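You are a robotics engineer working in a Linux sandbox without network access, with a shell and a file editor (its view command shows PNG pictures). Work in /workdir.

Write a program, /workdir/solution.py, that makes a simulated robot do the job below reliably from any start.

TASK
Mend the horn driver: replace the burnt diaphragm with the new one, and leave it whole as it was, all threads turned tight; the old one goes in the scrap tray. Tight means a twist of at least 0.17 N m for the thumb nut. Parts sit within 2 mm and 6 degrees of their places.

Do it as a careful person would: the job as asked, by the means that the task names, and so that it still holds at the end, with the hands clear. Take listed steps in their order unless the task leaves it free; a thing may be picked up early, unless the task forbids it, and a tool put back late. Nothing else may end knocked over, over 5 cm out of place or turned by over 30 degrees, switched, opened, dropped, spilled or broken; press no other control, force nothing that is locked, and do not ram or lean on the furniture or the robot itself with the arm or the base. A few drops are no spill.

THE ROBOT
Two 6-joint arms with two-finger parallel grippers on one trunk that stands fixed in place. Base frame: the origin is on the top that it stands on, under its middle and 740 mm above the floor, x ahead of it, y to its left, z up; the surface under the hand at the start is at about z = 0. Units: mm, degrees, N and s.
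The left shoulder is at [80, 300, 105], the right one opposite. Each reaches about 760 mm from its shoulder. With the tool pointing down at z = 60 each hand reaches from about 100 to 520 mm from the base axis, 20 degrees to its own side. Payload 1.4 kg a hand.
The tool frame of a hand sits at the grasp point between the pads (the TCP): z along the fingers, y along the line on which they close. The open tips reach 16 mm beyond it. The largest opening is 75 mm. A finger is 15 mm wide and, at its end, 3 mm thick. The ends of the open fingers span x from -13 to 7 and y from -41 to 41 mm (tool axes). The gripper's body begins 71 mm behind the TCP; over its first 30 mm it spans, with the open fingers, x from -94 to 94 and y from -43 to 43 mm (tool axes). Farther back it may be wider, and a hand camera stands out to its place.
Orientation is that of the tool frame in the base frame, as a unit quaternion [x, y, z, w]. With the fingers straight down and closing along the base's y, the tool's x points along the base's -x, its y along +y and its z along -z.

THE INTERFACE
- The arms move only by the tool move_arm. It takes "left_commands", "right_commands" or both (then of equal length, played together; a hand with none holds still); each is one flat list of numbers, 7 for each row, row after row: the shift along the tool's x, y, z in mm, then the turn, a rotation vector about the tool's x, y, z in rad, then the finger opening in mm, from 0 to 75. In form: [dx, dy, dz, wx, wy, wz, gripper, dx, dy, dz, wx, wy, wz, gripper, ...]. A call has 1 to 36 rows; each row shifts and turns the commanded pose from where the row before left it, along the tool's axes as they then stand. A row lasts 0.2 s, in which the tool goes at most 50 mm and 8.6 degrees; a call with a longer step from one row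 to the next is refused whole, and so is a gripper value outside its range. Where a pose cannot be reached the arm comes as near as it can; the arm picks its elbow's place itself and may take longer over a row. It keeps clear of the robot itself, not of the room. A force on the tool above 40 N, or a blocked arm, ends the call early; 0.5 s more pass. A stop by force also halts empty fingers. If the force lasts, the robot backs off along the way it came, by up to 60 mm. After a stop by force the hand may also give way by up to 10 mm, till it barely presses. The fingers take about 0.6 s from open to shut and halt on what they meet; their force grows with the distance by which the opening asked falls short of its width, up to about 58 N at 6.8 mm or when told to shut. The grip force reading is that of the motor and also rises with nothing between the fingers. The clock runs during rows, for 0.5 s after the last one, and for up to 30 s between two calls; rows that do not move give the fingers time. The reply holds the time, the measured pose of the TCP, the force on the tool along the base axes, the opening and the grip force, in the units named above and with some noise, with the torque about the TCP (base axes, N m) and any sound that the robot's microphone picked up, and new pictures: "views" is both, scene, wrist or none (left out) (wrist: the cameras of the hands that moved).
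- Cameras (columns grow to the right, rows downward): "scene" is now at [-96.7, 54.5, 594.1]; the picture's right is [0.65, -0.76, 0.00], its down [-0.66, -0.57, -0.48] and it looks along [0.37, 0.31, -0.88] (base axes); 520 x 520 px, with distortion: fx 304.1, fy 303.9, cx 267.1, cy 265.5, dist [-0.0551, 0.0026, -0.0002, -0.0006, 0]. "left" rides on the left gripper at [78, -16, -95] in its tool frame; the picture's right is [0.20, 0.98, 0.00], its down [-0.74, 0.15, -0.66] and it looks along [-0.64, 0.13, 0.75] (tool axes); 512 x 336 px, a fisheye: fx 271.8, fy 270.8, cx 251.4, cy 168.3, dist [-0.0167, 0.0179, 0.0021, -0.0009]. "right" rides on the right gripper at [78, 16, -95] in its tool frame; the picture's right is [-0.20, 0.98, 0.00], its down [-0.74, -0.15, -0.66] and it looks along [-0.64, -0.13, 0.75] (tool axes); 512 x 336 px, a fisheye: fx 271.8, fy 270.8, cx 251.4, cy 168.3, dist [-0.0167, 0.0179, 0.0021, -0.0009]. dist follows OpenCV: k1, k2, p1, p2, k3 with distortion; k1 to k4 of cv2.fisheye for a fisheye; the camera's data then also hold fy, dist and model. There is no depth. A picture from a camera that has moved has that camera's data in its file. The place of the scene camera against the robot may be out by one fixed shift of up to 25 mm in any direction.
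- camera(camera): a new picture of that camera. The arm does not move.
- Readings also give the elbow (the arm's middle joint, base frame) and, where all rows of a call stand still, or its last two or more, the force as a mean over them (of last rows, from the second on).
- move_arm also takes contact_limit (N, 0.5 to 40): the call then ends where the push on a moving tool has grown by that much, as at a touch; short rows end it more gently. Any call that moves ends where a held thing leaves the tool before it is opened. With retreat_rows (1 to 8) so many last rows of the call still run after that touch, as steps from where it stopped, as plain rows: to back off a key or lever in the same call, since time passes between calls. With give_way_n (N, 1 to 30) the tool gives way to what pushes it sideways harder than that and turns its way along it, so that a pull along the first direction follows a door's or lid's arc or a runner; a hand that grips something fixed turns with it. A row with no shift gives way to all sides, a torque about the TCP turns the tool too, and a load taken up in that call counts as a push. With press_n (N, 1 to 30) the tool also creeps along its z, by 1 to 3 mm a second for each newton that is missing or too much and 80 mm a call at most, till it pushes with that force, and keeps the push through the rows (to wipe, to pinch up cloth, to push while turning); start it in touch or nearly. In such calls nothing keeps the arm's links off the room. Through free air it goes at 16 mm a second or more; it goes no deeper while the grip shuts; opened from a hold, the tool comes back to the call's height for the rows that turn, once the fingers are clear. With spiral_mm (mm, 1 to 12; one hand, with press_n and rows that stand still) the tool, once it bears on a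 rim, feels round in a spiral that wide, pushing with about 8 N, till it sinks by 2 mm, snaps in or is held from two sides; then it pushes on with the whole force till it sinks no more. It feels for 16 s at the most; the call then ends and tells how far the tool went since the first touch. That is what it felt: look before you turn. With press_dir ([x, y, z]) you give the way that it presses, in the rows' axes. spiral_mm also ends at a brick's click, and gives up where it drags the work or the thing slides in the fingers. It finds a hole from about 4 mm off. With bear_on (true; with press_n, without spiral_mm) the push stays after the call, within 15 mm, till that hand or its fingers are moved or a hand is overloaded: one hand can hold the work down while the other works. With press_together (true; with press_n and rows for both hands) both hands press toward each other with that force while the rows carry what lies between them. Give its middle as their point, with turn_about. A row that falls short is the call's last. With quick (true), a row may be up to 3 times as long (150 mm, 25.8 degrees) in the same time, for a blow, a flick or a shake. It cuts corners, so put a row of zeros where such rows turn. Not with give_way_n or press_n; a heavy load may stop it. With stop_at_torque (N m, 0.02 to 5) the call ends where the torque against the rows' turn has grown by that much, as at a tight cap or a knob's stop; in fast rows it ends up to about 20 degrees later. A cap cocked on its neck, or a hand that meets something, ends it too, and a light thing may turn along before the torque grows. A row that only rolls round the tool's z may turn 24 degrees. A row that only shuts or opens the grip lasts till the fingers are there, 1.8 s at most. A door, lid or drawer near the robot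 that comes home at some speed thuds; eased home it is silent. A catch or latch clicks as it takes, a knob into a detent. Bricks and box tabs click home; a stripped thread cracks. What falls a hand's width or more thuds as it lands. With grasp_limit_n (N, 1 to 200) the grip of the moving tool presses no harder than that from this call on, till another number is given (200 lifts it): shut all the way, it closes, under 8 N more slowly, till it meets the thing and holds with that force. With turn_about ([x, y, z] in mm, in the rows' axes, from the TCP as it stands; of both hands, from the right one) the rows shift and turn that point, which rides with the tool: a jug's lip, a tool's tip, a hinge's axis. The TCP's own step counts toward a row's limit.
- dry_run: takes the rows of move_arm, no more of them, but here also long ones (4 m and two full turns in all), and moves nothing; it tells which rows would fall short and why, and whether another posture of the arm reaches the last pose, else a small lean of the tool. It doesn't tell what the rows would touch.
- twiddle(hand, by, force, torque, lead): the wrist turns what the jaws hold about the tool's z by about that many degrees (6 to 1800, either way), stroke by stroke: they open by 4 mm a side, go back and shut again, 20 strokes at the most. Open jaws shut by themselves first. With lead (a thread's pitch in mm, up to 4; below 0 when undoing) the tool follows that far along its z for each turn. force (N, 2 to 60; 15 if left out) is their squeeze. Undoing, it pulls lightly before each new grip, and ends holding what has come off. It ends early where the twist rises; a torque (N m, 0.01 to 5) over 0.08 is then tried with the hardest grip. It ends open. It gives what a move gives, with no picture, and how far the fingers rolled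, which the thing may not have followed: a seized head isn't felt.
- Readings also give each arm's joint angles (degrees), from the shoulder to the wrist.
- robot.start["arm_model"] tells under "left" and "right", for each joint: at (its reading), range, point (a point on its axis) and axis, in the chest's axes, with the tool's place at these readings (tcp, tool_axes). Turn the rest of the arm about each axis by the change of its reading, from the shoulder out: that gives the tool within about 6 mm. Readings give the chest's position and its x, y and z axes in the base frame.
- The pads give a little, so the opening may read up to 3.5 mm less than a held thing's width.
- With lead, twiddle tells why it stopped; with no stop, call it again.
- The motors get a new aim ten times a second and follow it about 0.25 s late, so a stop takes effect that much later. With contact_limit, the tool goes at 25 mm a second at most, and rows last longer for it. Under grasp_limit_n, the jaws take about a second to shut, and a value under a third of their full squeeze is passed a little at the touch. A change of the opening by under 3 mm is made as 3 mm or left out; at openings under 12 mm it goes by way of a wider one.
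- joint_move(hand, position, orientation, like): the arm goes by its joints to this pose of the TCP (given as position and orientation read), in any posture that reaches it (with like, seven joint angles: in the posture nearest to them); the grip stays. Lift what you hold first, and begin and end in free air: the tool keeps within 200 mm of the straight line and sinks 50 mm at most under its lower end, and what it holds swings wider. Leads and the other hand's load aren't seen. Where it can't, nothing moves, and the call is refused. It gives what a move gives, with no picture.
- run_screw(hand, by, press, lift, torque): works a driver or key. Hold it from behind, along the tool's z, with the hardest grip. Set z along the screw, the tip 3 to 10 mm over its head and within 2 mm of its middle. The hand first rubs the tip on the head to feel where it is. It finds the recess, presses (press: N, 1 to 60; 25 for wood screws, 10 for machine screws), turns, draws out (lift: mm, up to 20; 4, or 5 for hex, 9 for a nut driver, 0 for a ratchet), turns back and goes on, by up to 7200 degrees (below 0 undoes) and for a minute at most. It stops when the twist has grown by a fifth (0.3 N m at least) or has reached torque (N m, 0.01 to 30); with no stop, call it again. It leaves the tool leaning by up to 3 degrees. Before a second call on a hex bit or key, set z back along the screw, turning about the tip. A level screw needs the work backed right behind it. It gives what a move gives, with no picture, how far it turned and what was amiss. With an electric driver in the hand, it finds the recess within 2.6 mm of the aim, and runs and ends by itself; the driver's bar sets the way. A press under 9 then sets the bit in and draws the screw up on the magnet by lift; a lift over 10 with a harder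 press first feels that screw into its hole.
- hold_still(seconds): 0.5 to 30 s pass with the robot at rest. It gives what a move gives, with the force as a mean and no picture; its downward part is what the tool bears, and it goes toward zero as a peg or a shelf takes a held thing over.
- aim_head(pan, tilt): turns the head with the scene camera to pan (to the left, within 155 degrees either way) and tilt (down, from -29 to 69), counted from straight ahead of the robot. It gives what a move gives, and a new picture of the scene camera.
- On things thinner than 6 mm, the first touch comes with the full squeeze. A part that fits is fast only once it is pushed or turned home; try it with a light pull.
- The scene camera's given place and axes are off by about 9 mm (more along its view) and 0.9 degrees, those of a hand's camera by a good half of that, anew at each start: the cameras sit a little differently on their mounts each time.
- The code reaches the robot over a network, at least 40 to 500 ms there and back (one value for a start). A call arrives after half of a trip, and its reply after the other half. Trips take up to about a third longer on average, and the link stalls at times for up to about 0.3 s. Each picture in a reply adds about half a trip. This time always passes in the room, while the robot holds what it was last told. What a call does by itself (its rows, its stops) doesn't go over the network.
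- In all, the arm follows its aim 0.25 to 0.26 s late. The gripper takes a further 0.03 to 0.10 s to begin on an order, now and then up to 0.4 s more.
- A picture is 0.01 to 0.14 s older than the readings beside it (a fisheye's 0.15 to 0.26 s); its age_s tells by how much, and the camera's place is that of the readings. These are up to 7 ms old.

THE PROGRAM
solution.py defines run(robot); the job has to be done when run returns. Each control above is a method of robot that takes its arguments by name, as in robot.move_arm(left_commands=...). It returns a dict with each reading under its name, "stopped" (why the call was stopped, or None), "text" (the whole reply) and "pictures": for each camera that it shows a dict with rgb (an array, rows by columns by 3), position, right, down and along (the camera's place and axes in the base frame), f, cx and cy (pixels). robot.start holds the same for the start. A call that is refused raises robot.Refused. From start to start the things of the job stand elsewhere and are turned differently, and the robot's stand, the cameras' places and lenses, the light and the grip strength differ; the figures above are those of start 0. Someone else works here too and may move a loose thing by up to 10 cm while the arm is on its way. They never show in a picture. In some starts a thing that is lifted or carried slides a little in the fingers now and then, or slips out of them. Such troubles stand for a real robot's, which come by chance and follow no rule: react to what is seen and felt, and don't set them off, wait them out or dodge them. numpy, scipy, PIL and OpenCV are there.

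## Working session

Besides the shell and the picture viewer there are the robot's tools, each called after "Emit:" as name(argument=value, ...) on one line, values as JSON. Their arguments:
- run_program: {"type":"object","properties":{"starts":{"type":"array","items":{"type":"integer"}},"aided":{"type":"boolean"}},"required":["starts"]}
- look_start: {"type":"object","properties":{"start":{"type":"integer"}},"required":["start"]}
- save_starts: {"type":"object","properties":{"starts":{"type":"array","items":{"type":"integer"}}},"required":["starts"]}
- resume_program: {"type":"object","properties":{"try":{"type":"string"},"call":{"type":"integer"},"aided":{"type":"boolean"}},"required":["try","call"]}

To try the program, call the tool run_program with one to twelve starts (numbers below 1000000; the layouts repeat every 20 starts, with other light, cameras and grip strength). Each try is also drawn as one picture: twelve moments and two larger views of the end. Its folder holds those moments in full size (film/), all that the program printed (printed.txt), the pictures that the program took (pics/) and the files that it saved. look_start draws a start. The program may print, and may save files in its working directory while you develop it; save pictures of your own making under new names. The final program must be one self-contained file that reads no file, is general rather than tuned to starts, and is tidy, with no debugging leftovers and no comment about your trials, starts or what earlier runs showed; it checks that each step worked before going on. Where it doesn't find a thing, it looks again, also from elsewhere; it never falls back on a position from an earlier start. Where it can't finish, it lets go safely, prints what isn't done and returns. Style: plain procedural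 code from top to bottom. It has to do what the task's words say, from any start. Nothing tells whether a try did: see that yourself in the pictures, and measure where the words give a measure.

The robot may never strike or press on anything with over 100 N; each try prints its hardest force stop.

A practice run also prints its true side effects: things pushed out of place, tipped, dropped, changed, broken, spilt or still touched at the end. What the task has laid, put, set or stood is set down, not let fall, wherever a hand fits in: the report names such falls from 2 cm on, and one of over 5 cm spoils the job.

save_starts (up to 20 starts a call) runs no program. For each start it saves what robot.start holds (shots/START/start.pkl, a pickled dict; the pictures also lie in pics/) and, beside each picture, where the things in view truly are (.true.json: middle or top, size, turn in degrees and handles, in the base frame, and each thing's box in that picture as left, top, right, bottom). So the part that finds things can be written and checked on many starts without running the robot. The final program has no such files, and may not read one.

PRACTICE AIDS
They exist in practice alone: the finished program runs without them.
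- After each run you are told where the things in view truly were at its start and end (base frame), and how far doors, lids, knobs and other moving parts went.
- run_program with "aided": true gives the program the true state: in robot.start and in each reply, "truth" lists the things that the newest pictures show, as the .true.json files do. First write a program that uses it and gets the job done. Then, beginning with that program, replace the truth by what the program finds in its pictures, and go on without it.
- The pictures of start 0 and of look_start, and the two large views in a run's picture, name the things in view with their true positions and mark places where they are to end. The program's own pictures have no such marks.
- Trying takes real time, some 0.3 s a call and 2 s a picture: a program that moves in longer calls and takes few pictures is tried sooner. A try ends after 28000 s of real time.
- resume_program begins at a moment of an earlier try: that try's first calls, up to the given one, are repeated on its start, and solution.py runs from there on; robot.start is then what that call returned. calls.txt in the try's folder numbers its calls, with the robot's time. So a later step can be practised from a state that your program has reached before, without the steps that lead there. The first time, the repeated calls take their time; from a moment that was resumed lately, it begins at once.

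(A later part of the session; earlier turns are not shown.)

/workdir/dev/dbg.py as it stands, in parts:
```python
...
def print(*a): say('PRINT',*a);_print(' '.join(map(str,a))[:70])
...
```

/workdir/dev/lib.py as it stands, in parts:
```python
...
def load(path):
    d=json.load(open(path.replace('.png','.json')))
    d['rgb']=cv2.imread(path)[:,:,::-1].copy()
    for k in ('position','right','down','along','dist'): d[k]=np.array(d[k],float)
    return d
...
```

Emit:
run_program(starts=[40,41,42,43,44,45,46,47,48,49,50,51])

```text
start 40: the program ran to its end; ended at 1108 s after 718 calls; force stops 0; side effects: none; picture: runs/022_start40/film.png
truly, at the start (base frame, mm): new diaphragm middle [170.0, 98.0, 18.0], turned 153.0 degrees; driver back cap middle [271.0, 305.0, 80.0], turned -90.0 degrees; thumb nut middle [229.0, 305.0, 86.0], turned -90.0 degrees; thumb nut middle [313.0, 257.0, 86.0], turned -90.0 degrees; thumb nut middle [313.0, 353.0, 86.0], turned -90.0 degrees; scrap tray inside top [255.0, 460.0, 20.0], turned -90.0 degrees; yellow patch lead middle [370.0, -300.0, 3.0]; horn driver magnet middle [285.0, 305.0, 49.0], turned -90.0 degrees; yellow patch plug middle [413.0, -194.0, 7.0], turned 0.0 degrees; driver board middle [315.0, 210.0, 12.0], turned -90.0 degrees; yellow patch plug middle [327.0, -194.0, 7.0], turned 0.0 degrees; blue patch plug middle [288.0, -194.0, 7.0], turned 0.0 degrees; blue patch lead middle [245.0, -300.0, 3.0]; scrap tray middle [255.0, 460.0, 29.0], turned -90.0 degrees; blue patch plug middle [202.0, -194.0, 7.0], turned 0.0 degrees; driver leaflet middle [587.0, 500.0, 133.0], turned -87.0 degrees
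truly, at the end (base frame, mm): driver back cap middle [270.0, 306.0, 79.0], turned -90.0 degrees; thumb nut middle [229.0, 305.0, 86.0], turned 29.0 degrees; thumb nut middle [313.0, 256.0, 86.0], turned 43.0 degrees; thumb nut middle [313.0, 353.0, 86.0], turned 99.0 degrees; burnt diaphragm middle [256.0, 457.0, 31.0], turned -94.0 degrees; scrap tray inside top [255.0, 460.0, 20.0], turned -90.0 degrees; yellow patch lead middle [370.0, -300.0, 3.0]; horn driver magnet middle [285.0, 305.0, 49.0], turned -90.0 degrees; yellow patch plug middle [413.0, -194.0, 7.0], turned 0.0 degrees; yellow patch plug middle [327.0, -194.0, 7.0], turned 0.0 degrees; driver board middle [315.0, 210.0, 12.0], turned -90.0 degrees; blue patch plug middle [288.0, -194.0, 7.0], turned 0.0 degrees; blue patch lead middle [245.0, -300.0, 3.0]; blue patch plug middle [202.0, -194.0, 7.0], turned 0.0 degrees; scrap tray middle [255.0, 460.0, 29.0], turned -90.0 degrees; driver leaflet middle [587.0, 500.0, 133.0], turned -87.0 degrees
Trying again: stopped in row 1 (left hand): the force on the tool changed by as much as was asked; the commanded pose now lies on the row's line, as far along as the tool got
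Trying again: the fingers missed the new diaphragm
Trying again: the new diaphragm is not where it was
Trying again: the new diaphragm is not where it was
The horn driver is mended.

start 41: the program ran to its end; ended at 1012 s after 697 calls; force stops 0; side effects: none; picture: runs/022_start41/film.png
truly, at the start (base frame, mm): new diaphragm middle [193.0, -156.0, 27.0], turned -21.0 degrees; driver back cap middle [271.0, 105.0, 80.0], turned -90.0 degrees; thumb nut middle [229.0, 105.0, 86.0], turned -90.0 degrees; thumb nut middle [313.0, 57.0, 86.0], turned -90.0 degrees; thumb nut middle [313.0, 153.0, 86.0], turned -90.0 degrees; scrap tray inside top [255.0, 260.0, 20.0], turned -90.0 degrees; yellow patch plug middle [413.0, -394.0, 7.0], turned 0.0 degrees; green patch plug middle [413.0, 414.0, 7.0], turned 180.0 degrees; yellow patch plug middle [327.0, -394.0, 7.0], turned 0.0 degrees; scrap tray middle [255.0, 260.0, 29.0], turned -90.0 degrees; driver leaflet middle [584.0, 318.0, 133.0], turned -88.0 degrees; green patch plug middle [327.0, 414.0, 7.0], turned -180.0 degrees; blue patch plug middle [288.0, -394.0, 7.0], turned 0.0 degrees; red patch plug middle [288.0, 414.0, 7.0], turned 180.0 degrees; horn driver magnet middle [285.0, 105.0, 49.0], turned -90.0 degrees; yellow patch lead middle [370.0, -500.0, 3.0]
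truly, at the end (base frame, mm): driver back cap middle [270.0, 106.0, 79.0], turned -91.0 degrees; thumb nut middle [228.0, 106.0, 86.0], turned 16.0 degrees; thumb nut middle [311.0, 56.0, 86.0], turned 27.0 degrees; thumb nut middle [313.0, 152.0, 86.0], turned 99.0 degrees; burnt diaphragm middle [258.0, 258.0, 31.0], turned -46.0 degrees; scrap tray inside top [255.0, 260.0, 20.0], turned -90.0 degrees; yellow patch plug middle [413.0, -394.0, 7.0], turned 0.0 degrees; yellow patch plug middle [327.0, -394.0, 7.0], turned 0.0 degrees; scrap tray middle [255.0, 260.0, 29.0], turned -90.0 degrees; driver leaflet middle [584.0, 318.0, 133.0], turned -88.0 degrees; green patch plug middle [413.0, 414.0, 7.0], turned 180.0 degrees; blue patch plug middle [288.0, -394.0, 7.0], turned 0.0 degrees; green patch plug middle [327.0, 414.0, 7.0], turned -180.0 degrees; red patch plug middle [288.0, 414.0, 7.0], turned 180.0 degrees; horn driver magnet middle [284.0, 105.0, 49.0], turned -91.0 degrees; yellow patch lead middle [370.0, -500.0, 3.0]
The horn driver is mended.

start 42: the program ran to its end; ended at 948 s after 617 calls; force stops 0; side effects: none; picture: runs/022_start42/film.png
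truly, at the start (base frame, mm): new diaphragm middle [290.0, -211.0, 27.0], turned 120.0 degrees; driver back cap middle [271.0, 105.0, 80.0], turned -90.0 degrees; thumb nut middle [229.0, 105.0, 86.0], turned -90.0 degrees; thumb nut middle [313.0, 57.0, 86.0], turned -90.0 degrees; thumb nut middle [313.0, 153.0, 86.0], turned -90.0 degrees; scrap tray inside top [255.0, 260.0, 20.0], turned -90.0 degrees; yellow patch plug middle [413.0, -394.0, 7.0], turned 0.0 degrees; green patch plug middle [413.0, 414.0, 7.0], turned 180.0 degrees; scrap tray middle [255.0, 260.0, 29.0], turned -90.0 degrees; yellow patch plug middle [327.0, -394.0, 7.0], turned 0.0 degrees; driver leaflet middle [571.0, 351.0, 133.0], turned -89.0 degrees; green patch plug middle [327.0, 414.0, 7.0], turned -180.0 degrees; blue patch plug middle [288.0, -394.0, 7.0], turned 0.0 degrees; red patch plug middle [288.0, 414.0, 7.0], turned 180.0 degrees; horn driver magnet middle [285.0, 105.0, 49.0], turned -90.0 degrees; yellow patch lead middle [370.0, -500.0, 3.0]
truly, at the end (base frame, mm): driver back cap middle [272.0, 105.0, 79.0], turned -90.0 degrees; thumb nut middle [229.0, 105.0, 86.0], turned 23.0 degrees; thumb nut middle [313.0, 57.0, 86.0], turned 40.0 degrees; thumb nut middle [313.0, 154.0, 86.0], turned 24.0 degrees; burnt diaphragm middle [259.0, 259.0, 31.0], turned -44.0 degrees; scrap tray inside top [255.0, 260.0, 20.0], turned -90.0 degrees; yellow patch plug middle [413.0, -394.0, 7.0], turned 0.0 degrees; green patch plug middle [413.0, 414.0, 7.0], turned 180.0 degrees; yellow patch plug middle [327.0, -394.0, 7.0], turned 0.0 degrees; driver leaflet middle [571.0, 351.0, 133.0], turned -89.0 degrees; scrap tray middle [255.0, 260.0, 29.0], turned -90.0 degrees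; green patch plug middle [327.0, 414.0, 7.0], turned -180.0 degrees; blue patch plug middle [288.0, -394.0, 7.0], turned 0.0 degrees; red patch plug middle [288.0, 414.0, 7.0], turned 180.0 degrees; horn driver magnet middle [285.0, 105.0, 49.0], turned -90.0 degrees; yellow patch lead middle [370.0, -500.0, 3.0]
The horn driver is mended.

start 43: the program ran to its end; ended at 1023 s after 627 calls; force stops 0; side effects: none; picture: runs/022_start43/film.png
truly, at the start (base frame, mm): new diaphragm middle [288.0, -214.0, 27.0], turned -30.0 degrees; driver back cap middle [271.0, 105.0, 80.0], turned -90.0 degrees; thumb nut middle [229.0, 105.0, 86.0], turned -90.0 degrees; thumb nut middle [313.0, 57.0, 86.0], turned -90.0 degrees; thumb nut middle [313.0, 153.0, 86.0], turned -90.0 degrees; scrap tray inside top [255.0, 260.0, 20.0], turned -90.0 degrees; yellow patch plug middle [413.0, -394.0, 7.0], turned 0.0 degrees; green patch plug middle [413.0, 414.0, 7.0], turned 180.0 degrees; yellow patch plug middle [327.0, -394.0, 7.0], turned 0.0 degrees; scrap tray middle [255.0, 260.0, 29.0], turned -90.0 degrees; green patch plug middle [327.0, 414.0, 7.0], turned -180.0 degrees; driver leaflet middle [585.0, 263.0, 133.0], turned -85.0 degrees; blue patch plug middle [288.0, -394.0, 7.0], turned 0.0 degrees; red patch plug middle [288.0, 414.0, 7.0], turned 180.0 degrees; horn driver magnet middle [285.0, 105.0, 49.0], turned -90.0 degrees; yellow patch lead middle [370.0, -500.0, 3.0]
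truly, at the end (base frame, mm): driver back cap middle [271.0, 107.0, 79.0], turned -90.0 degrees; thumb nut middle [229.0, 106.0, 86.0], turned 18.0 degrees; thumb nut middle [313.0, 57.0, 86.0], turned 22.0 degrees; thumb nut middle [314.0, 154.0, 86.0], turned 25.0 degrees; burnt diaphragm middle [259.0, 261.0, 31.0], turned -45.0 degrees; scrap tray inside top [255.0, 260.0, 20.0], turned -90.0 degrees; yellow patch plug middle [413.0, -394.0, 7.0], turned 0.0 degrees; yellow patch plug middle [327.0, -394.0, 7.0], turned 0.0 degrees; green patch plug middle [413.0, 414.0, 7.0], turned 180.0 degrees; scrap tray middle [255.0, 260.0, 29.0], turned -90.0 degrees; driver leaflet middle [585.0, 263.0, 133.0], turned -85.0 degrees; green patch plug middle [327.0, 414.0, 7.0], turned -180.0 degrees; blue patch plug middle [288.0, -394.0, 7.0], turned 0.0 degrees; red patch plug middle [288.0, 414.0, 7.0], turned 180.0 degrees; horn driver magnet middle [285.0, 105.0, 49.0], turned -90.0 degrees; yellow patch lead middle [370.0, -500.0, 3.0]
The horn driver is mended.

start 44: the program ran to its end; ended at 924 s after 591 calls; force stops 0; side effects: none; picture: runs/022_start44/film.png
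truly, at the start (base frame, mm): new diaphragm middle [287.0, 85.0, 27.0], turned -7.0 degrees; driver back cap middle [271.0, 305.0, 80.0], turned -90.0 degrees; thumb nut middle [229.0, 305.0, 86.0], turned -90.0 degrees; thumb nut middle [313.0, 257.0, 86.0], turned -90.0 degrees; thumb nut middle [313.0, 353.0, 86.0], turned -90.0 degrees; scrap tray inside top [255.0, 460.0, 20.0], turned -90.0 degrees; yellow patch lead middle [370.0, -300.0, 3.0]; horn driver magnet middle [285.0, 305.0, 49.0], turned -90.0 degrees; yellow patch plug middle [413.0, -194.0, 7.0], turned 0.0 degrees; driver board middle [315.0, 210.0, 12.0], turned -90.0 degrees; yellow patch plug middle [327.0, -194.0, 7.0], turned 0.0 degrees; blue patch plug middle [288.0, -194.0, 7.0], turned 0.0 degrees; blue patch lead middle [245.0, -300.0, 3.0]; driver leaflet middle [579.0, 446.0, 133.0], turned -90.0 degrees; scrap tray middle [255.0, 460.0, 29.0], turned -90.0 degrees; blue patch plug middle [202.0, -194.0, 7.0], turned 0.0 degrees
truly, at the end (base frame, mm): driver back cap middle [270.0, 306.0, 79.0], turned -90.0 degrees; thumb nut middle [229.0, 305.0, 86.0], turned -81.0 degrees; thumb nut middle [313.0, 256.0, 86.0], turned 15.0 degrees; thumb nut middle [313.0, 353.0, 86.0], turned 24.0 degrees; burnt diaphragm middle [259.0, 457.0, 31.0], turned -90.0 degrees; scrap tray inside top [255.0, 460.0, 20.0], turned -90.0 degrees; yellow patch lead middle [370.0, -300.0, 3.0]; horn driver magnet middle [285.0, 305.0, 49.0], turned -90.0 degrees; yellow patch plug middle [413.0, -194.0, 7.0], turned 0.0 degrees; yellow patch plug middle [327.0, -194.0, 7.0], turned 0.0 degrees; driver board middle [315.0, 210.0, 12.0], turned -90.0 degrees; blue patch plug middle [288.0, -194.0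, 7.0], turned 0.0 degrees; blue patch lead middle [245.0, -300.0, 3.0]; driver leaflet middle [579.0, 446.0, 133.0], turned -90.0 degrees; blue patch plug middle [202.0, -194.0, 7.0], turned 0.0 degrees; scrap tray middle [255.0, 460.0, 29.0], turned -90.0 degrees
Trying again: the driver is not where it was
Trying again: the driver is not where it was
The horn driver is mended.

start 45: the program ran to its end; ended at 968 s after 550 calls; force stops 0; side effects: none; picture: runs/022_start45/film.png
truly, at the start (base frame, mm): new diaphragm middle [202.0, 170.0, 27.0], turned 171.0 degrees; driver back cap middle [271.0, 305.0, 80.0], turned -90.0 degrees; thumb nut middle [229.0, 305.0, 86.0], turned -90.0 degrees; thumb nut middle [313.0, 257.0, 86.0], turned -90.0 degrees; thumb nut middle [313.0, 353.0, 86.0], turned -90.0 degrees; scrap tray inside top [255.0, 460.0, 20.0], turned -90.0 degrees; yellow patch lead middle [370.0, -300.0, 3.0]; horn driver magnet middle [285.0, 305.0, 49.0], turned -90.0 degrees; yellow patch plug middle [413.0, -194.0, 7.0], turned 0.0 degrees; driver board middle [315.0, 210.0, 12.0], turned -90.0 degrees; yellow patch plug middle [327.0, -194.0, 7.0], turned 0.0 degrees; blue patch plug middle [288.0, -194.0, 7.0], turned 0.0 degrees; blue patch lead middle [245.0, -300.0, 3.0]; driver leaflet middle [579.0, 431.0, 133.0], turned -87.0 degrees; scrap tray middle [255.0, 460.0, 29.0], turned -90.0 degrees; blue patch plug middle [202.0, -194.0, 7.0], turned 0.0 degrees
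truly, at the end (base frame, mm): driver back cap middle [272.0, 304.0, 79.0], turned -90.0 degrees; thumb nut middle [230.0, 305.0, 86.0], turned 20.0 degrees; thumb nut middle [314.0, 256.0, 86.0], turned 12.0 degrees; thumb nut middle [314.0, 353.0, 86.0], turned 93.0 degrees; burnt diaphragm middle [254.0, 456.0, 31.0], turned -9.0 degrees; scrap tray inside top [255.0, 460.0, 20.0], turned -90.0 degrees; yellow patch lead middle [370.0, -300.0, 3.0]; horn driver magnet middle [286.0, 305.0, 49.0], turned -90.0 degrees; yellow patch plug middle [413.0, -194.0, 7.0], turned 0.0 degrees; yellow patch plug middle [327.0, -194.0, 7.0], turned 0.0 degrees; driver board middle [315.0, 210.0, 12.0], turned -90.0 degrees; blue patch plug middle [288.0, -194.0, 7.0], turned 0.0 degrees; blue patch lead middle [245.0, -300.0, 3.0]; driver leaflet middle [579.0, 431.0, 133.0], turned -87.0 degrees; blue patch plug middle [202.0, -194.0, 7.0], turned 0.0 degrees; scrap tray middle [255.0, 460.0, 29.0], turned -90.0 degrees
The horn driver is mended.

start 46: the program ran to its end; ended at 925 s after 613 calls; force stops 0; side effects: none; picture: runs/022_start46/film.png
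truly, at the start (base frame, mm): new diaphragm middle [285.0, -211.0, 27.0], turned 16.0 degrees; driver back cap middle [271.0, 105.0, 80.0], turned -90.0 degrees; thumb nut middle [229.0, 105.0, 86.0], turned -90.0 degrees; thumb nut middle [313.0, 57.0, 86.0], turned -90.0 degrees; thumb nut middle [313.0, 153.0, 86.0], turned -90.0 degrees; scrap tray inside top [255.0, 260.0, 20.0], turned -90.0 degrees; yellow patch plug middle [413.0, -394.0, 7.0], turned 0.0 degrees; green patch plug middle [413.0, 414.0, 7.0], turned 180.0 degrees; yellow patch plug middle [327.0, -394.0, 7.0], turned 0.0 degrees; scrap tray middle [255.0, 260.0, 29.0], turned -90.0 degrees; driver leaflet middle [580.0, 329.0, 133.0], turned -87.0 degrees; green patch plug middle [327.0, 414.0, 7.0], turned -180.0 degrees; blue patch plug middle [288.0, -394.0, 7.0], turned 0.0 degrees; red patch plug middle [288.0, 414.0, 7.0], turned 180.0 degrees; horn driver magnet middle [285.0, 105.0, 49.0], turned -90.0 degrees; yellow patch lead middle [370.0, -500.0, 3.0]
truly, at the end (base frame, mm): driver back cap middle [271.0, 105.0, 79.0], turned -89.0 degrees; thumb nut middle [229.0, 105.0, 86.0], turned 17.0 degrees; thumb nut middle [313.0, 57.0, 86.0], turned 24.0 degrees; thumb nut middle [313.0, 154.0, 86.0], turned 28.0 degrees; burnt diaphragm middle [259.0, 261.0, 31.0], turned -45.0 degrees; scrap tray inside top [255.0, 260.0, 20.0], turned -90.0 degrees; yellow patch plug middle [413.0, -394.0, 7.0], turned 0.0 degrees; scrap tray middle [255.0, 260.0, 29.0], turned -90.0 degrees; yellow patch plug middle [327.0, -394.0, 7.0], turned 0.0 degrees; green patch plug middle [413.0, 414.0, 7.0], turned 180.0 degrees; driver leaflet middle [580.0, 329.0, 133.0], turned -87.0 degrees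; green patch plug middle [327.0, 414.0, 7.0], turned -180.0 degrees; blue patch plug middle [288.0, -394.0, 7.0], turned 0.0 degrees; red patch plug middle [288.0, 414.0, 7.0], turned 180.0 degrees; horn driver magnet middle [285.0, 105.0, 49.0], turned -90.0 degrees; yellow patch lead middle [370.0, -500.0, 3.0]
The horn driver is mended.

start 47: the program ran to its end; ended at 857 s after 541 calls; force stops 0; side effects: none; picture: runs/022_start47/film.png
truly, at the start (base frame, mm): new diaphragm middle [304.0, 76.0, 27.0], turned 54.0 degrees; driver back cap middle [271.0, 305.0, 80.0], turned -90.0 degrees; thumb nut middle [229.0, 305.0, 86.0], turned -90.0 degrees; thumb nut middle [313.0, 257.0, 86.0], turned -90.0 degrees; thumb nut middle [313.0, 353.0, 86.0], turned -90.0 degrees; scrap tray inside top [255.0, 460.0, 20.0], turned -90.0 degrees; yellow patch lead middle [370.0, -300.0, 3.0]; horn driver magnet middle [285.0, 305.0, 49.0], turned -90.0 degrees; yellow patch plug middle [413.0, -194.0, 7.0], turned 0.0 degrees; driver board middle [315.0, 210.0, 12.0], turned -90.0 degrees; yellow patch plug middle [327.0, -194.0, 7.0], turned 0.0 degrees; blue patch plug middle [288.0, -194.0, 7.0], turned 0.0 degrees; blue patch lead middle [245.0, -300.0, 3.0]; scrap tray middle [255.0, 460.0, 29.0], turned -90.0 degrees; blue patch plug middle [202.0, -194.0, 7.0], turned 0.0 degrees; driver leaflet middle [584.0, 483.0, 133.0], turned -85.0 degrees
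truly, at the end (base frame, mm): driver back cap middle [271.0, 305.0, 79.0], turned -90.0 degrees; thumb nut middle [229.0, 305.0, 86.0], turned 26.0 degrees; thumb nut middle [313.0, 256.0, 86.0], turned 27.0 degrees; thumb nut middle [313.0, 353.0, 86.0], turned 80.0 degrees; burnt diaphragm middle [259.0, 460.0, 31.0], turned -90.0 degrees; scrap tray inside top [255.0, 460.0, 20.0], turned -90.0 degrees; yellow patch lead middle [370.0, -300.0, 3.0]; horn driver magnet middle [285.0, 305.0, 49.0], turned -90.0 degrees; yellow patch plug middle [413.0, -194.0, 7.0], turned 0.0 degrees; yellow patch plug middle [327.0, -194.0, 7.0], turned 0.0 degrees; driver board middle [315.0, 210.0, 12.0], turned -90.0 degrees; blue patch plug middle [288.0, -194.0, 7.0], turned 0.0 degrees; blue patch lead middle [245.0, -300.0, 3.0]; scrap tray middle [255.0, 460.0, 29.0], turned -90.0 degrees; blue patch plug middle [202.0, -194.0, 7.0], turned 0.0 degrees; driver leaflet middle [584.0, 483.0, 133.0], turned -85.0 degrees
The horn driver is mended.

start 48: the program ran to its end; ended at 1867 s after 1356 calls; force stops 0; side effects: none; picture: runs/022_start48/film.png
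truly, at the start (base frame, mm): new diaphragm middle [188.0, -216.0, 27.0], turned 76.0 degrees; driver back cap middle [271.0, 105.0, 80.0], turned -90.0 degrees; thumb nut middle [229.0, 105.0, 86.0], turned -90.0 degrees; thumb nut middle [313.0, 57.0, 86.0], turned -90.0 degrees; thumb nut middle [313.0, 153.0, 86.0], turned -90.0 degrees; scrap tray inside top [255.0, 260.0, 20.0], turned -90.0 degrees; yellow patch plug middle [413.0, -394.0, 7.0], turned 0.0 degrees; green patch plug middle [413.0, 414.0, 7.0], turned 180.0 degrees; driver leaflet middle [570.0, 325.0, 133.0], turned -87.0 degrees; yellow patch plug middle [327.0, -394.0, 7.0], turned 0.0 degrees; scrap tray middle [255.0, 260.0, 29.0], turned -90.0 degrees; green patch plug middle [327.0, 414.0, 7.0], turned -180.0 degrees; blue patch plug middle [288.0, -394.0, 7.0], turned 0.0 degrees; red patch plug middle [288.0, 414.0, 7.0], turned 180.0 degrees; horn driver magnet middle [285.0, 105.0, 49.0], turned -90.0 degrees; yellow patch lead middle [370.0, -500.0, 3.0]
truly, at the end (base frame, mm): driver back cap middle [270.0, 103.0, 80.0], turned -90.0 degrees; thumb nut middle [296.0, -4.0, 29.0], turned -66.0 degrees; thumb nut middle [312.0, 55.0, 86.0], turned 35.0 degrees; thumb nut middle [355.0, 190.0, 29.0], turned 153.0 degrees; burnt diaphragm middle [257.0, 258.0, 31.0], turned -51.0 degrees; scrap tray inside top [255.0, 259.0, 20.0], turned -90.0 degrees; yellow patch plug middle [413.0, -394.0, 7.0], turned 0.0 degrees; driver leaflet middle [570.0, 325.0, 133.0], turned -87.0 degrees; yellow patch plug middle [327.0, -394.0, 7.0], turned 0.0 degrees; green patch plug middle [413.0, 414.0, 7.0], turned 180.0 degrees; scrap tray middle [255.0, 259.0, 29.0], turned -90.0 degrees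; blue patch plug middle [288.0, -394.0, 7.0], turned 0.0 degrees; green patch plug middle [327.0, 414.0, 7.0], turned -180.0 degrees; red patch plug middle [288.0, 414.0, 7.0], turned 180.0 degrees; yellow patch lead middle [370.0, -500.0, 3.0]; horn driver magnet middle [284.0, 104.0, 49.0], turned -90.0 degrees
Trying again: the thumb nut is not where it was
Trying again: a thumb nut does not catch its thread
Trying again: a thumb nut does not catch its thread
Trying again: a thumb nut does not catch its thread
Trying again: a thumb nut does not catch its thread
Trying again: a thumb nut does not catch its thread
Trying again: a thumb nut does not catch its thread
Trying again: a thumb nut does not catch its thread
Not done: screw on thumb nut 2; screw on thumb nut 1; tighten thumb nut 1; tighten thumb nut 2; tighten thumb nut 3

start 49: the program ran to its end; ended at 910 s after 491 calls; force stops 0; side effects: none; picture: runs/022_start49/film.png
truly, at the start (base frame, mm): new diaphragm middle [266.0, 102.0, 27.0], turned -140.0 degrees; driver back cap middle [271.0, 305.0, 80.0], turned -90.0 degrees; thumb nut middle [229.0, 305.0, 86.0], turned -90.0 degrees; thumb nut middle [313.0, 257.0, 86.0], turned -90.0 degrees; thumb nut middle [313.0, 353.0, 86.0], turned -90.0 degrees; scrap tray inside top [255.0, 460.0, 20.0], turned -90.0 degrees; yellow patch lead middle [370.0, -300.0, 3.0]; horn driver magnet middle [285.0, 305.0, 49.0], turned -90.0 degrees; yellow patch plug middle [413.0, -194.0, 7.0], turned 0.0 degrees; driver board middle [315.0, 210.0, 12.0], turned -90.0 degrees; yellow patch plug middle [327.0, -194.0, 7.0], turned 0.0 degrees; blue patch plug middle [288.0, -194.0, 7.0], turned 0.0 degrees; blue patch lead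 middle [245.0, -300.0, 3.0]; scrap tray middle [255.0, 460.0, 29.0], turned -90.0 degrees; blue patch plug middle [202.0, -194.0, 7.0], turned 0.0 degrees; driver leaflet middle [577.0, 511.0, 133.0], turned -86.0 degrees
truly, at the end (base frame, mm): thumb nut middle [233.0, 213.0, 29.0], turned -129.0 degrees; thumb nut middle [401.0, 353.0, 28.0], turned -15.0 degrees; yellow patch lead middle [370.0, -300.0, 3.0]; horn driver magnet middle [285.0, 305.0, 49.0], turned -90.0 degrees; yellow patch plug middle [413.0, -194.0, 7.0], turned 0.0 degrees; driver board middle [315.0, 210.0, 12.0], turned -90.0 degrees; yellow patch plug middle [327.0, -194.0, 7.0], turned 0.0 degrees; blue patch plug middle [288.0, -194.0, 7.0], turned 0.0 degrees; blue patch lead middle [245.0, -300.0, 3.0]; blue patch plug middle [202.0, -194.0, 7.0], turned 0.0 degrees; driver leaflet middle [577.0, 511.0, 133.0], turned -86.0 degrees
Trying again: the thumb nut is not where it was
Trying again: the thumb nut was not found
Trying again: the thumb nut was not found
Trying again: the thumb nut was not found
Trying again: the thumb nut was not found
Trying again: the thumb nut was not found
Trying again: the thumb nut was not found
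Trying again: the thumb nut was not found
Not done: screw on thumb nut 3; screw on thumb nut 2; screw on thumb nut 1; tighten thumb nut 1; tighten thumb nut 2; tighten thumb nut 3

start 50: the program ran to its end; ended at 1138 s after 752 calls; force stops 0; side effects: none; picture: runs/022_start50/film.png
truly, at the start (base frame, mm): new diaphragm middle [291.0, 97.0, 27.0], turned -130.0 degrees; driver back cap middle [271.0, 305.0, 80.0], turned -90.0 degrees; thumb nut middle [229.0, 305.0, 86.0], turned -90.0 degrees; thumb nut middle [313.0, 257.0, 86.0], turned -90.0 degrees; thumb nut middle [313.0, 353.0, 86.0], turned -90.0 degrees; scrap tray inside top [255.0, 460.0, 20.0], turned -90.0 degrees; yellow patch lead middle [370.0, -300.0, 3.0]; horn driver magnet middle [285.0, 305.0, 49.0], turned -90.0 degrees; yellow patch plug middle [413.0, -194.0, 7.0], turned 0.0 degrees; yellow patch plug middle [327.0, -194.0, 7.0], turned 0.0 degrees; driver board middle [315.0, 210.0, 12.0], turned -90.0 degrees; blue patch plug middle [288.0, -194.0, 7.0], turned 0.0 degrees; blue patch lead middle [245.0, -300.0, 3.0]; scrap tray middle [255.0, 460.0, 29.0], turned -90.0 degrees; blue patch plug middle [202.0, -194.0, 7.0], turned 0.0 degrees; driver leaflet middle [564.0, 575.0, 133.0], turned -89.0 degrees
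truly, at the end (base frame, mm): driver back cap middle [271.0, 305.0, 80.0], turned -89.0 degrees; thumb nut middle [228.0, 214.0, 29.0], turned 90.0 degrees; thumb nut middle [352.0, 209.0, 28.0], turned 166.0 degrees; thumb nut middle [342.0, 398.0, 29.0], turned -66.0 degrees; burnt diaphragm middle [259.0, 459.0, 31.0], turned -90.0 degrees; yellow patch lead middle [370.0, -300.0, 3.0]; horn driver magnet middle [285.0, 305.0, 49.0], turned -90.0 degrees; driver board middle [315.0, 210.0, 12.0], turned -90.0 degrees; yellow patch plug middle [413.0, -194.0, 7.0], turned 0.0 degrees; yellow patch plug middle [327.0, -194.0, 7.0], turned 0.0 degrees; blue patch plug middle [288.0, -194.0, 7.0], turned 0.0 degrees; blue patch lead middle [245.0, -300.0, 3.0]; blue patch plug middle [202.0, -194.0, 7.0], turned 0.0 degrees; scrap tray middle [255.0, 460.0, 29.0], turned -90.0 degrees; driver leaflet middle [593.0, 578.0, 133.0], turned -84.0 degrees; green patch plug middle [413.0, 614.0, 7.0], turned 180.0 degrees
Trying again: the thumb nut is not where it was
Trying again: the thumb nut was not found
Trying again: the thumb nut is not where it was
Trying again: the thumb nut was not found
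Trying again: the thumb nut was not found
Trying again: the thumb nut was not found
Trying again: the thumb nut was not found
Trying again: the thumb nut was not found
Not done: screw on thumb nut 3; screw on thumb nut 2; screw on thumb nut 1; tighten thumb nut 1; tighten thumb nut 2; tighten thumb nut 3

start 51: the program ran to its end; ended at 1019 s after 685 calls; force stops 0; side effects: none; picture: runs/022_start51/film.png
truly, at the start (base frame, mm): new diaphragm middle [307.0, -202.0, 27.0], turned 131.0 degrees; driver back cap middle [271.0, 105.0, 80.0], turned -90.0 degrees; thumb nut middle [229.0, 105.0, 86.0], turned -90.0 degrees; thumb nut middle [313.0, 57.0, 86.0], turned -90.0 degrees; thumb nut middle [313.0, 153.0, 86.0], turned -90.0 degrees; scrap tray inside top [255.0, 260.0, 20.0], turned -90.0 degrees; yellow patch plug middle [413.0, -394.0, 7.0], turned 0.0 degrees; green patch plug middle [413.0, 414.0, 7.0], turned 180.0 degrees; yellow patch plug middle [327.0, -394.0, 7.0], turned 0.0 degrees; scrap tray middle [255.0, 260.0, 29.0], turned -90.0 degrees; driver leaflet middle [571.0, 344.0, 133.0], turned -88.0 degrees; green patch plug middle [327.0, 414.0, 7.0], turned -180.0 degrees; blue patch plug middle [288.0, -394.0, 7.0], turned 0.0 degrees; red patch plug middle [288.0, 414.0, 7.0], turned 180.0 degrees; horn driver magnet middle [285.0, 105.0, 49.0], turned -90.0 degrees; yellow patch lead middle [370.0, -500.0, 3.0]
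truly, at the end (base frame, mm): driver back cap middle [271.0, 106.0, 79.0], turned -90.0 degrees; thumb nut middle [229.0, 105.0, 86.0], turned 23.0 degrees; thumb nut middle [313.0, 57.0, 86.0], turned 43.0 degrees; thumb nut middle [313.0, 154.0, 86.0], turned 21.0 degrees; burnt diaphragm middle [256.0, 260.0, 31.0], turned -46.0 degrees; scrap tray inside top [255.0, 260.0, 20.0], turned -90.0 degrees; yellow patch plug middle [413.0, -394.0, 7.0], turned 0.0 degrees; yellow patch plug middle [327.0, -394.0, 7.0], turned 0.0 degrees; scrap tray middle [255.0, 260.0, 29.0], turned -90.0 degrees; driver leaflet middle [571.0, 344.0, 133.0], turned -88.0 degrees; green patch plug middle [413.0, 414.0, 7.0], turned 180.0 degrees; blue patch plug middle [288.0, -394.0, 7.0], turned 0.0 degrees; green patch plug middle [327.0, 414.0, 7.0], turned -180.0 degrees; red patch plug middle [288.0, 414.0, 7.0], turned 180.0 degrees; horn driver magnet middle [285.0, 105.0, 49.0], turned -90.0 degrees; yellow patch lead middle [370.0, -500.0, 3.0]
The horn driver is mended.
```

```bash
cd /workdir
for s in 48 49 50; do ls runs/022_start$s; cat runs/022_start$s/printed.txt | head -5; done; head -5 runs/022_start49/calls.txt; ls runs/022_start49/pics | head
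```

```text
calls.txt
film
film.png
pics
printed.txt
solution.py
Trying again: the thumb nut is not where it was
Trying again: a thumb nut does not catch its thread
Trying again: a thumb nut does not catch its thread
Trying again: a thumb nut does not catch its thread
Trying again: a thumb nut does not catch its thread
calls.txt
film
film.png
pics
printed.txt
solution.py
Trying again: the thumb nut is not where it was
Trying again: the thumb nut was not found
Trying again: the thumb nut was not found
Trying again: the thumb nut was not found
Trying again: the thumb nut was not found
calls.txt
film
film.png
pics
printed.txt
solution.py
Trying again: the thumb nut is not where it was
Trying again: the thumb nut was not found
Trying again: the thumb nut is not where it was
Trying again: the thumb nut was not found
Trying again: the thumb nut was not found
1 0.6 s camera
2 2.2 s move_arm
3 3.8 s move_arm
4 5.1 s move_arm
5 6.0 s move_arm
000_left.json
000_left.png
000_right.json
000_right.png
000_scene.json
000_scene.png
001_scene.json
001_scene.png
005_left.json
005_left.png
```

View /workdir/runs/022_start49/film.png

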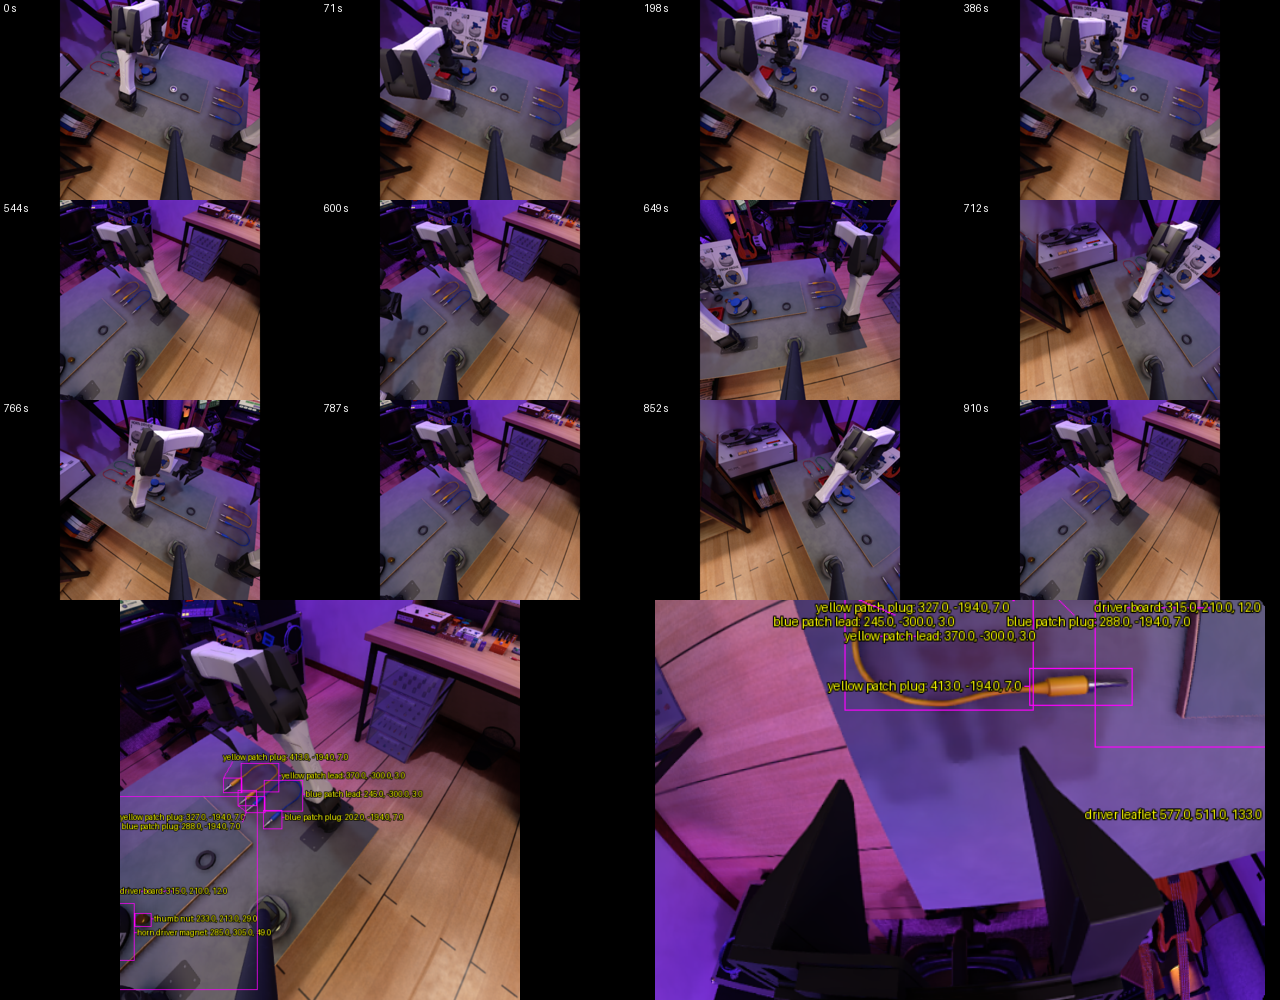

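```bash
cd /workdir && ls runs/022_start49/pics | grep png | tr '\n' ' ' | sed 's/.png//g; s/_left/l/g; s/_scene/s/g; s/_right/r/g'; cat dev/mont.py
```

```text
000l 000r 000s 001s 005l 008l 009l 010s 012l 015l 018l 022l 031l 050l 063l 072l 085l 090l 095l 099l 110l 127l 138l 144l 155l 160l 165l 168l 176l 189l 200l 205l 220l 223l 225l 228l 232l 237l 249l 254l 256l 260l 264l 267l 269l 272l 274l 288l 291l 293l 295l 298l 301l 303l 305l 319l 322l 325l 327l 330l 332l 337l 340l 342l 359l 363l 366l 370l 371s 373l 375l 376s 377s 379l 380s 381s 383l 385l 387l 389l 391l 393l 396l 398l 401l 403l 404s 405s 406s 407s 408s 410l 412l 413s 414s 416l 417s 418s 419s 421l 423l 424s 425s 427l 428s 429s 431l 432s 434l 436l 438l 440l 442l 444l 446l 447s 449l 450s 452l 453s 454s 455s 457l 459l 461l 463l 465l 467l 469l 473l 475l 476s 477s 479l 480s 482l 483s 485l 486s 488l 490l 492l 494l 496l 498l 501l 502s 504l 505s 507l 508s 510l 511s 512s 514l 517l 519l 521l 523l 525l 527l 529l 531l 534l 536l import sys
from PIL import Image, ImageDraw
def mont(files,out,cols=2,scale=1.5,crop=None):
    ims=[Image.open(f).convert('RGB') for f in files]
    if crop: ims=[i.crop(crop) for i in ims]
    w=int(max(i.width for i in ims)*scale);h=int(max(i.height for i in ims)*scale)
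    W=Image.new('RGB',(w*cols,h*((len(ims)+cols-1)//cols)))
    for k,i in enumerate(ims):
        i=i.resize((int(i.width*scale),int(i.height*scale)),Image.LANCZOS)
        ImageDraw.Draw(i).text((3,3),files[k].split('/')[-1],fill=(255,255,0))
        W.paste(i,((k%cols)*w,(k//cols)*h))
    W.save(out)
if __name__=='__main__':
    a=sys.argv[1:]
    crop=None
    if a[0].startswith('crop='): crop=tuple(int(v) for v in a.pop(0)[5:].split(','))
    mont(a[3:],a[0],int(a[1]),float(a[2]),crop)
```

```bash
cd /workdir && p=runs/022_start49/pics; python3 dev/mont.py crop=96,0,416,260 pics/a.png 3 1.4 $p/{200,205,220,359,363,366,370,373,375}_left.png
```

```text
(no output)
```

View /workdir/pics/a.png

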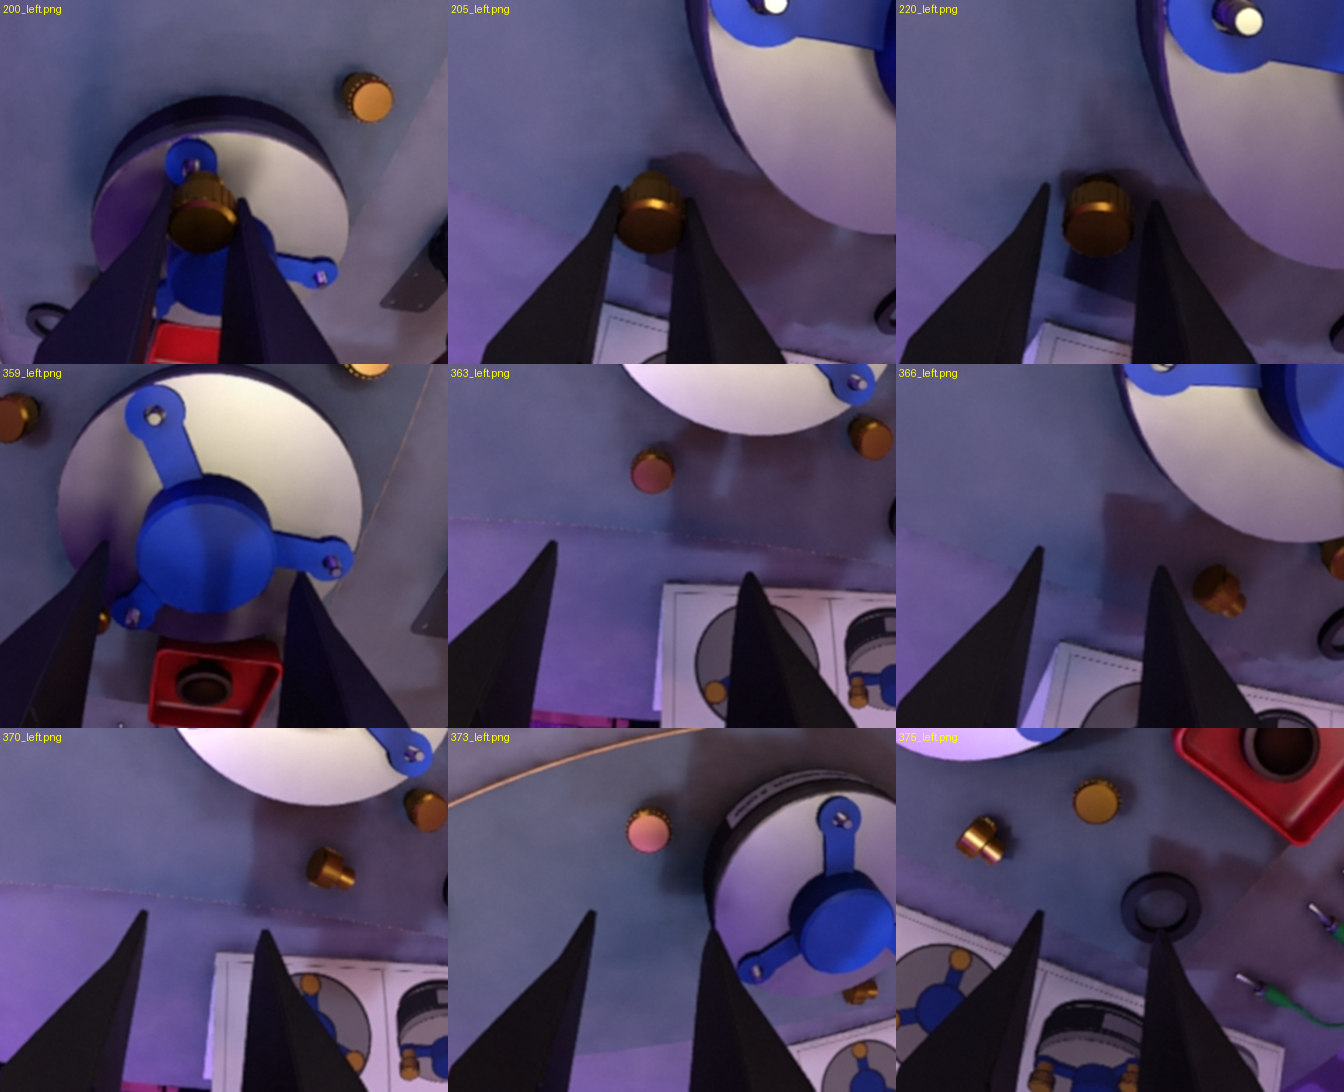

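```bash
cd /workdir && for s in 48 50; do ls runs/022_start$s/pics | grep png | tr '\n' ' ' | sed 's/.png//g; s/_left/l/g; s/_scene/s/g; s/_right/r/g' | cut -c250-800; echo; done; python3 - <<'E'
import pickle
L=pickle.load(open('/workdir/runs/021_start1000/looks.pkl','rb'))
k=sorted(L)[3];print(len(L),[t for t in L[k][5] if 'nut' in t['name']][:1])
E
```

```text
46l 1047l 1048l 1049l 1050l 1051l 1052l 1053l 1060l 1062l 1064l 1073l 1074l 1076l 1077l 1078l 1079l 1080l 1081l 1082l 1083l 1084l 1085l 1086l 1087l 1088l 1089l 1090l 1091l 1092l 1093l 1094l 1095l 1096l 1097l 1098l 1105l 1108l 1110l 1116l 1117l 1118l 1119l 1120l 1121l 1122l 1123l 1124l 1125l 1126l 1127l 1128l 1129l 112l 1131l 1132l 1133l 1134l 1135l 1136l 1137l 1138l 1139l 1140l 1141l 1148l 1151l 1156l 1165l 1166l 1167l 1168l 1169l 1170l 1171l 1172l 1173l 1174l 1175l 1176l 1177l 1178l 1179l 1180l 1181l 1182l 1183l 1184l 1185l 1186l 1187l 1188l 11

 298l 300l 304l 306l 308l 322l 325l 330l 332l 338l 341l 345l 348l 351l 367l 371l 376l 384l 385s 387l 389l 392l 394l 397l 402l 411l 422l 427l 428s 431l 433l 435l 436s 437s 438s 439s 441l 445l 452l 458l 461l 465l 469l 475l 477l 481l 485l 489l 492l 493s 495l 497l 498s 500l 504l 505s 506s 507s 514l 521l 527l 529l 531l 535l 540l 552l 558l 564l 568s 569s 575l 576s 577s 578s 582l 589l 595l 599l 603l 605l 608l 612l 613s 614s 617l 618s 619s 620s 624l 628l 635l 637l 639l 641l 645l 647l 650l 651s 653l 654s 656l 657s 658s 659s 661l 665l 671l 673l 675l 679l 

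58 [{'name': 'thumb nut', 'centre': [356.0, 392.0, 29.0], 'size': [24.0, 24.0, 26.0], 'yaw': 166.0, 'tilt': 0, 'foot_top_z': [16.0, 42.0]}]
```

```bash
cd /workdir && ls runs/022_start48/pics | grep png | sort -n | tr '\n' ' ' | sed 's/.png//g; s/_left/l/g; s/_scene/s/g; s/_right/r/g' | cut -c270-620;  p=runs/022_start50/pics; python3 dev/mont.py crop=96,0,416,260 pics/a.png 3 1.3 $p/{367,371,376,384,387,389}_left.png
```

```text
 322l 324l 337l 340l 342l 347l 352l 355l 359l 365l 380l 384l 388l 390l 393l 398l 401l 403l 405l 423l 427l 430l 433l 436l 440l 443l 446l 449l 454l 455l 456l 457l 467l 480l 493l 496l 500l 503l 505l 508l 510l 512l 514l 519l 521l 523l 533l 534l 535l 536l 537l 538l 539l 540l 541l 542l 543l 544l 545l 546l 548l 549l 550l 551l 552l 553l 554l 555l 556l 557l 
```

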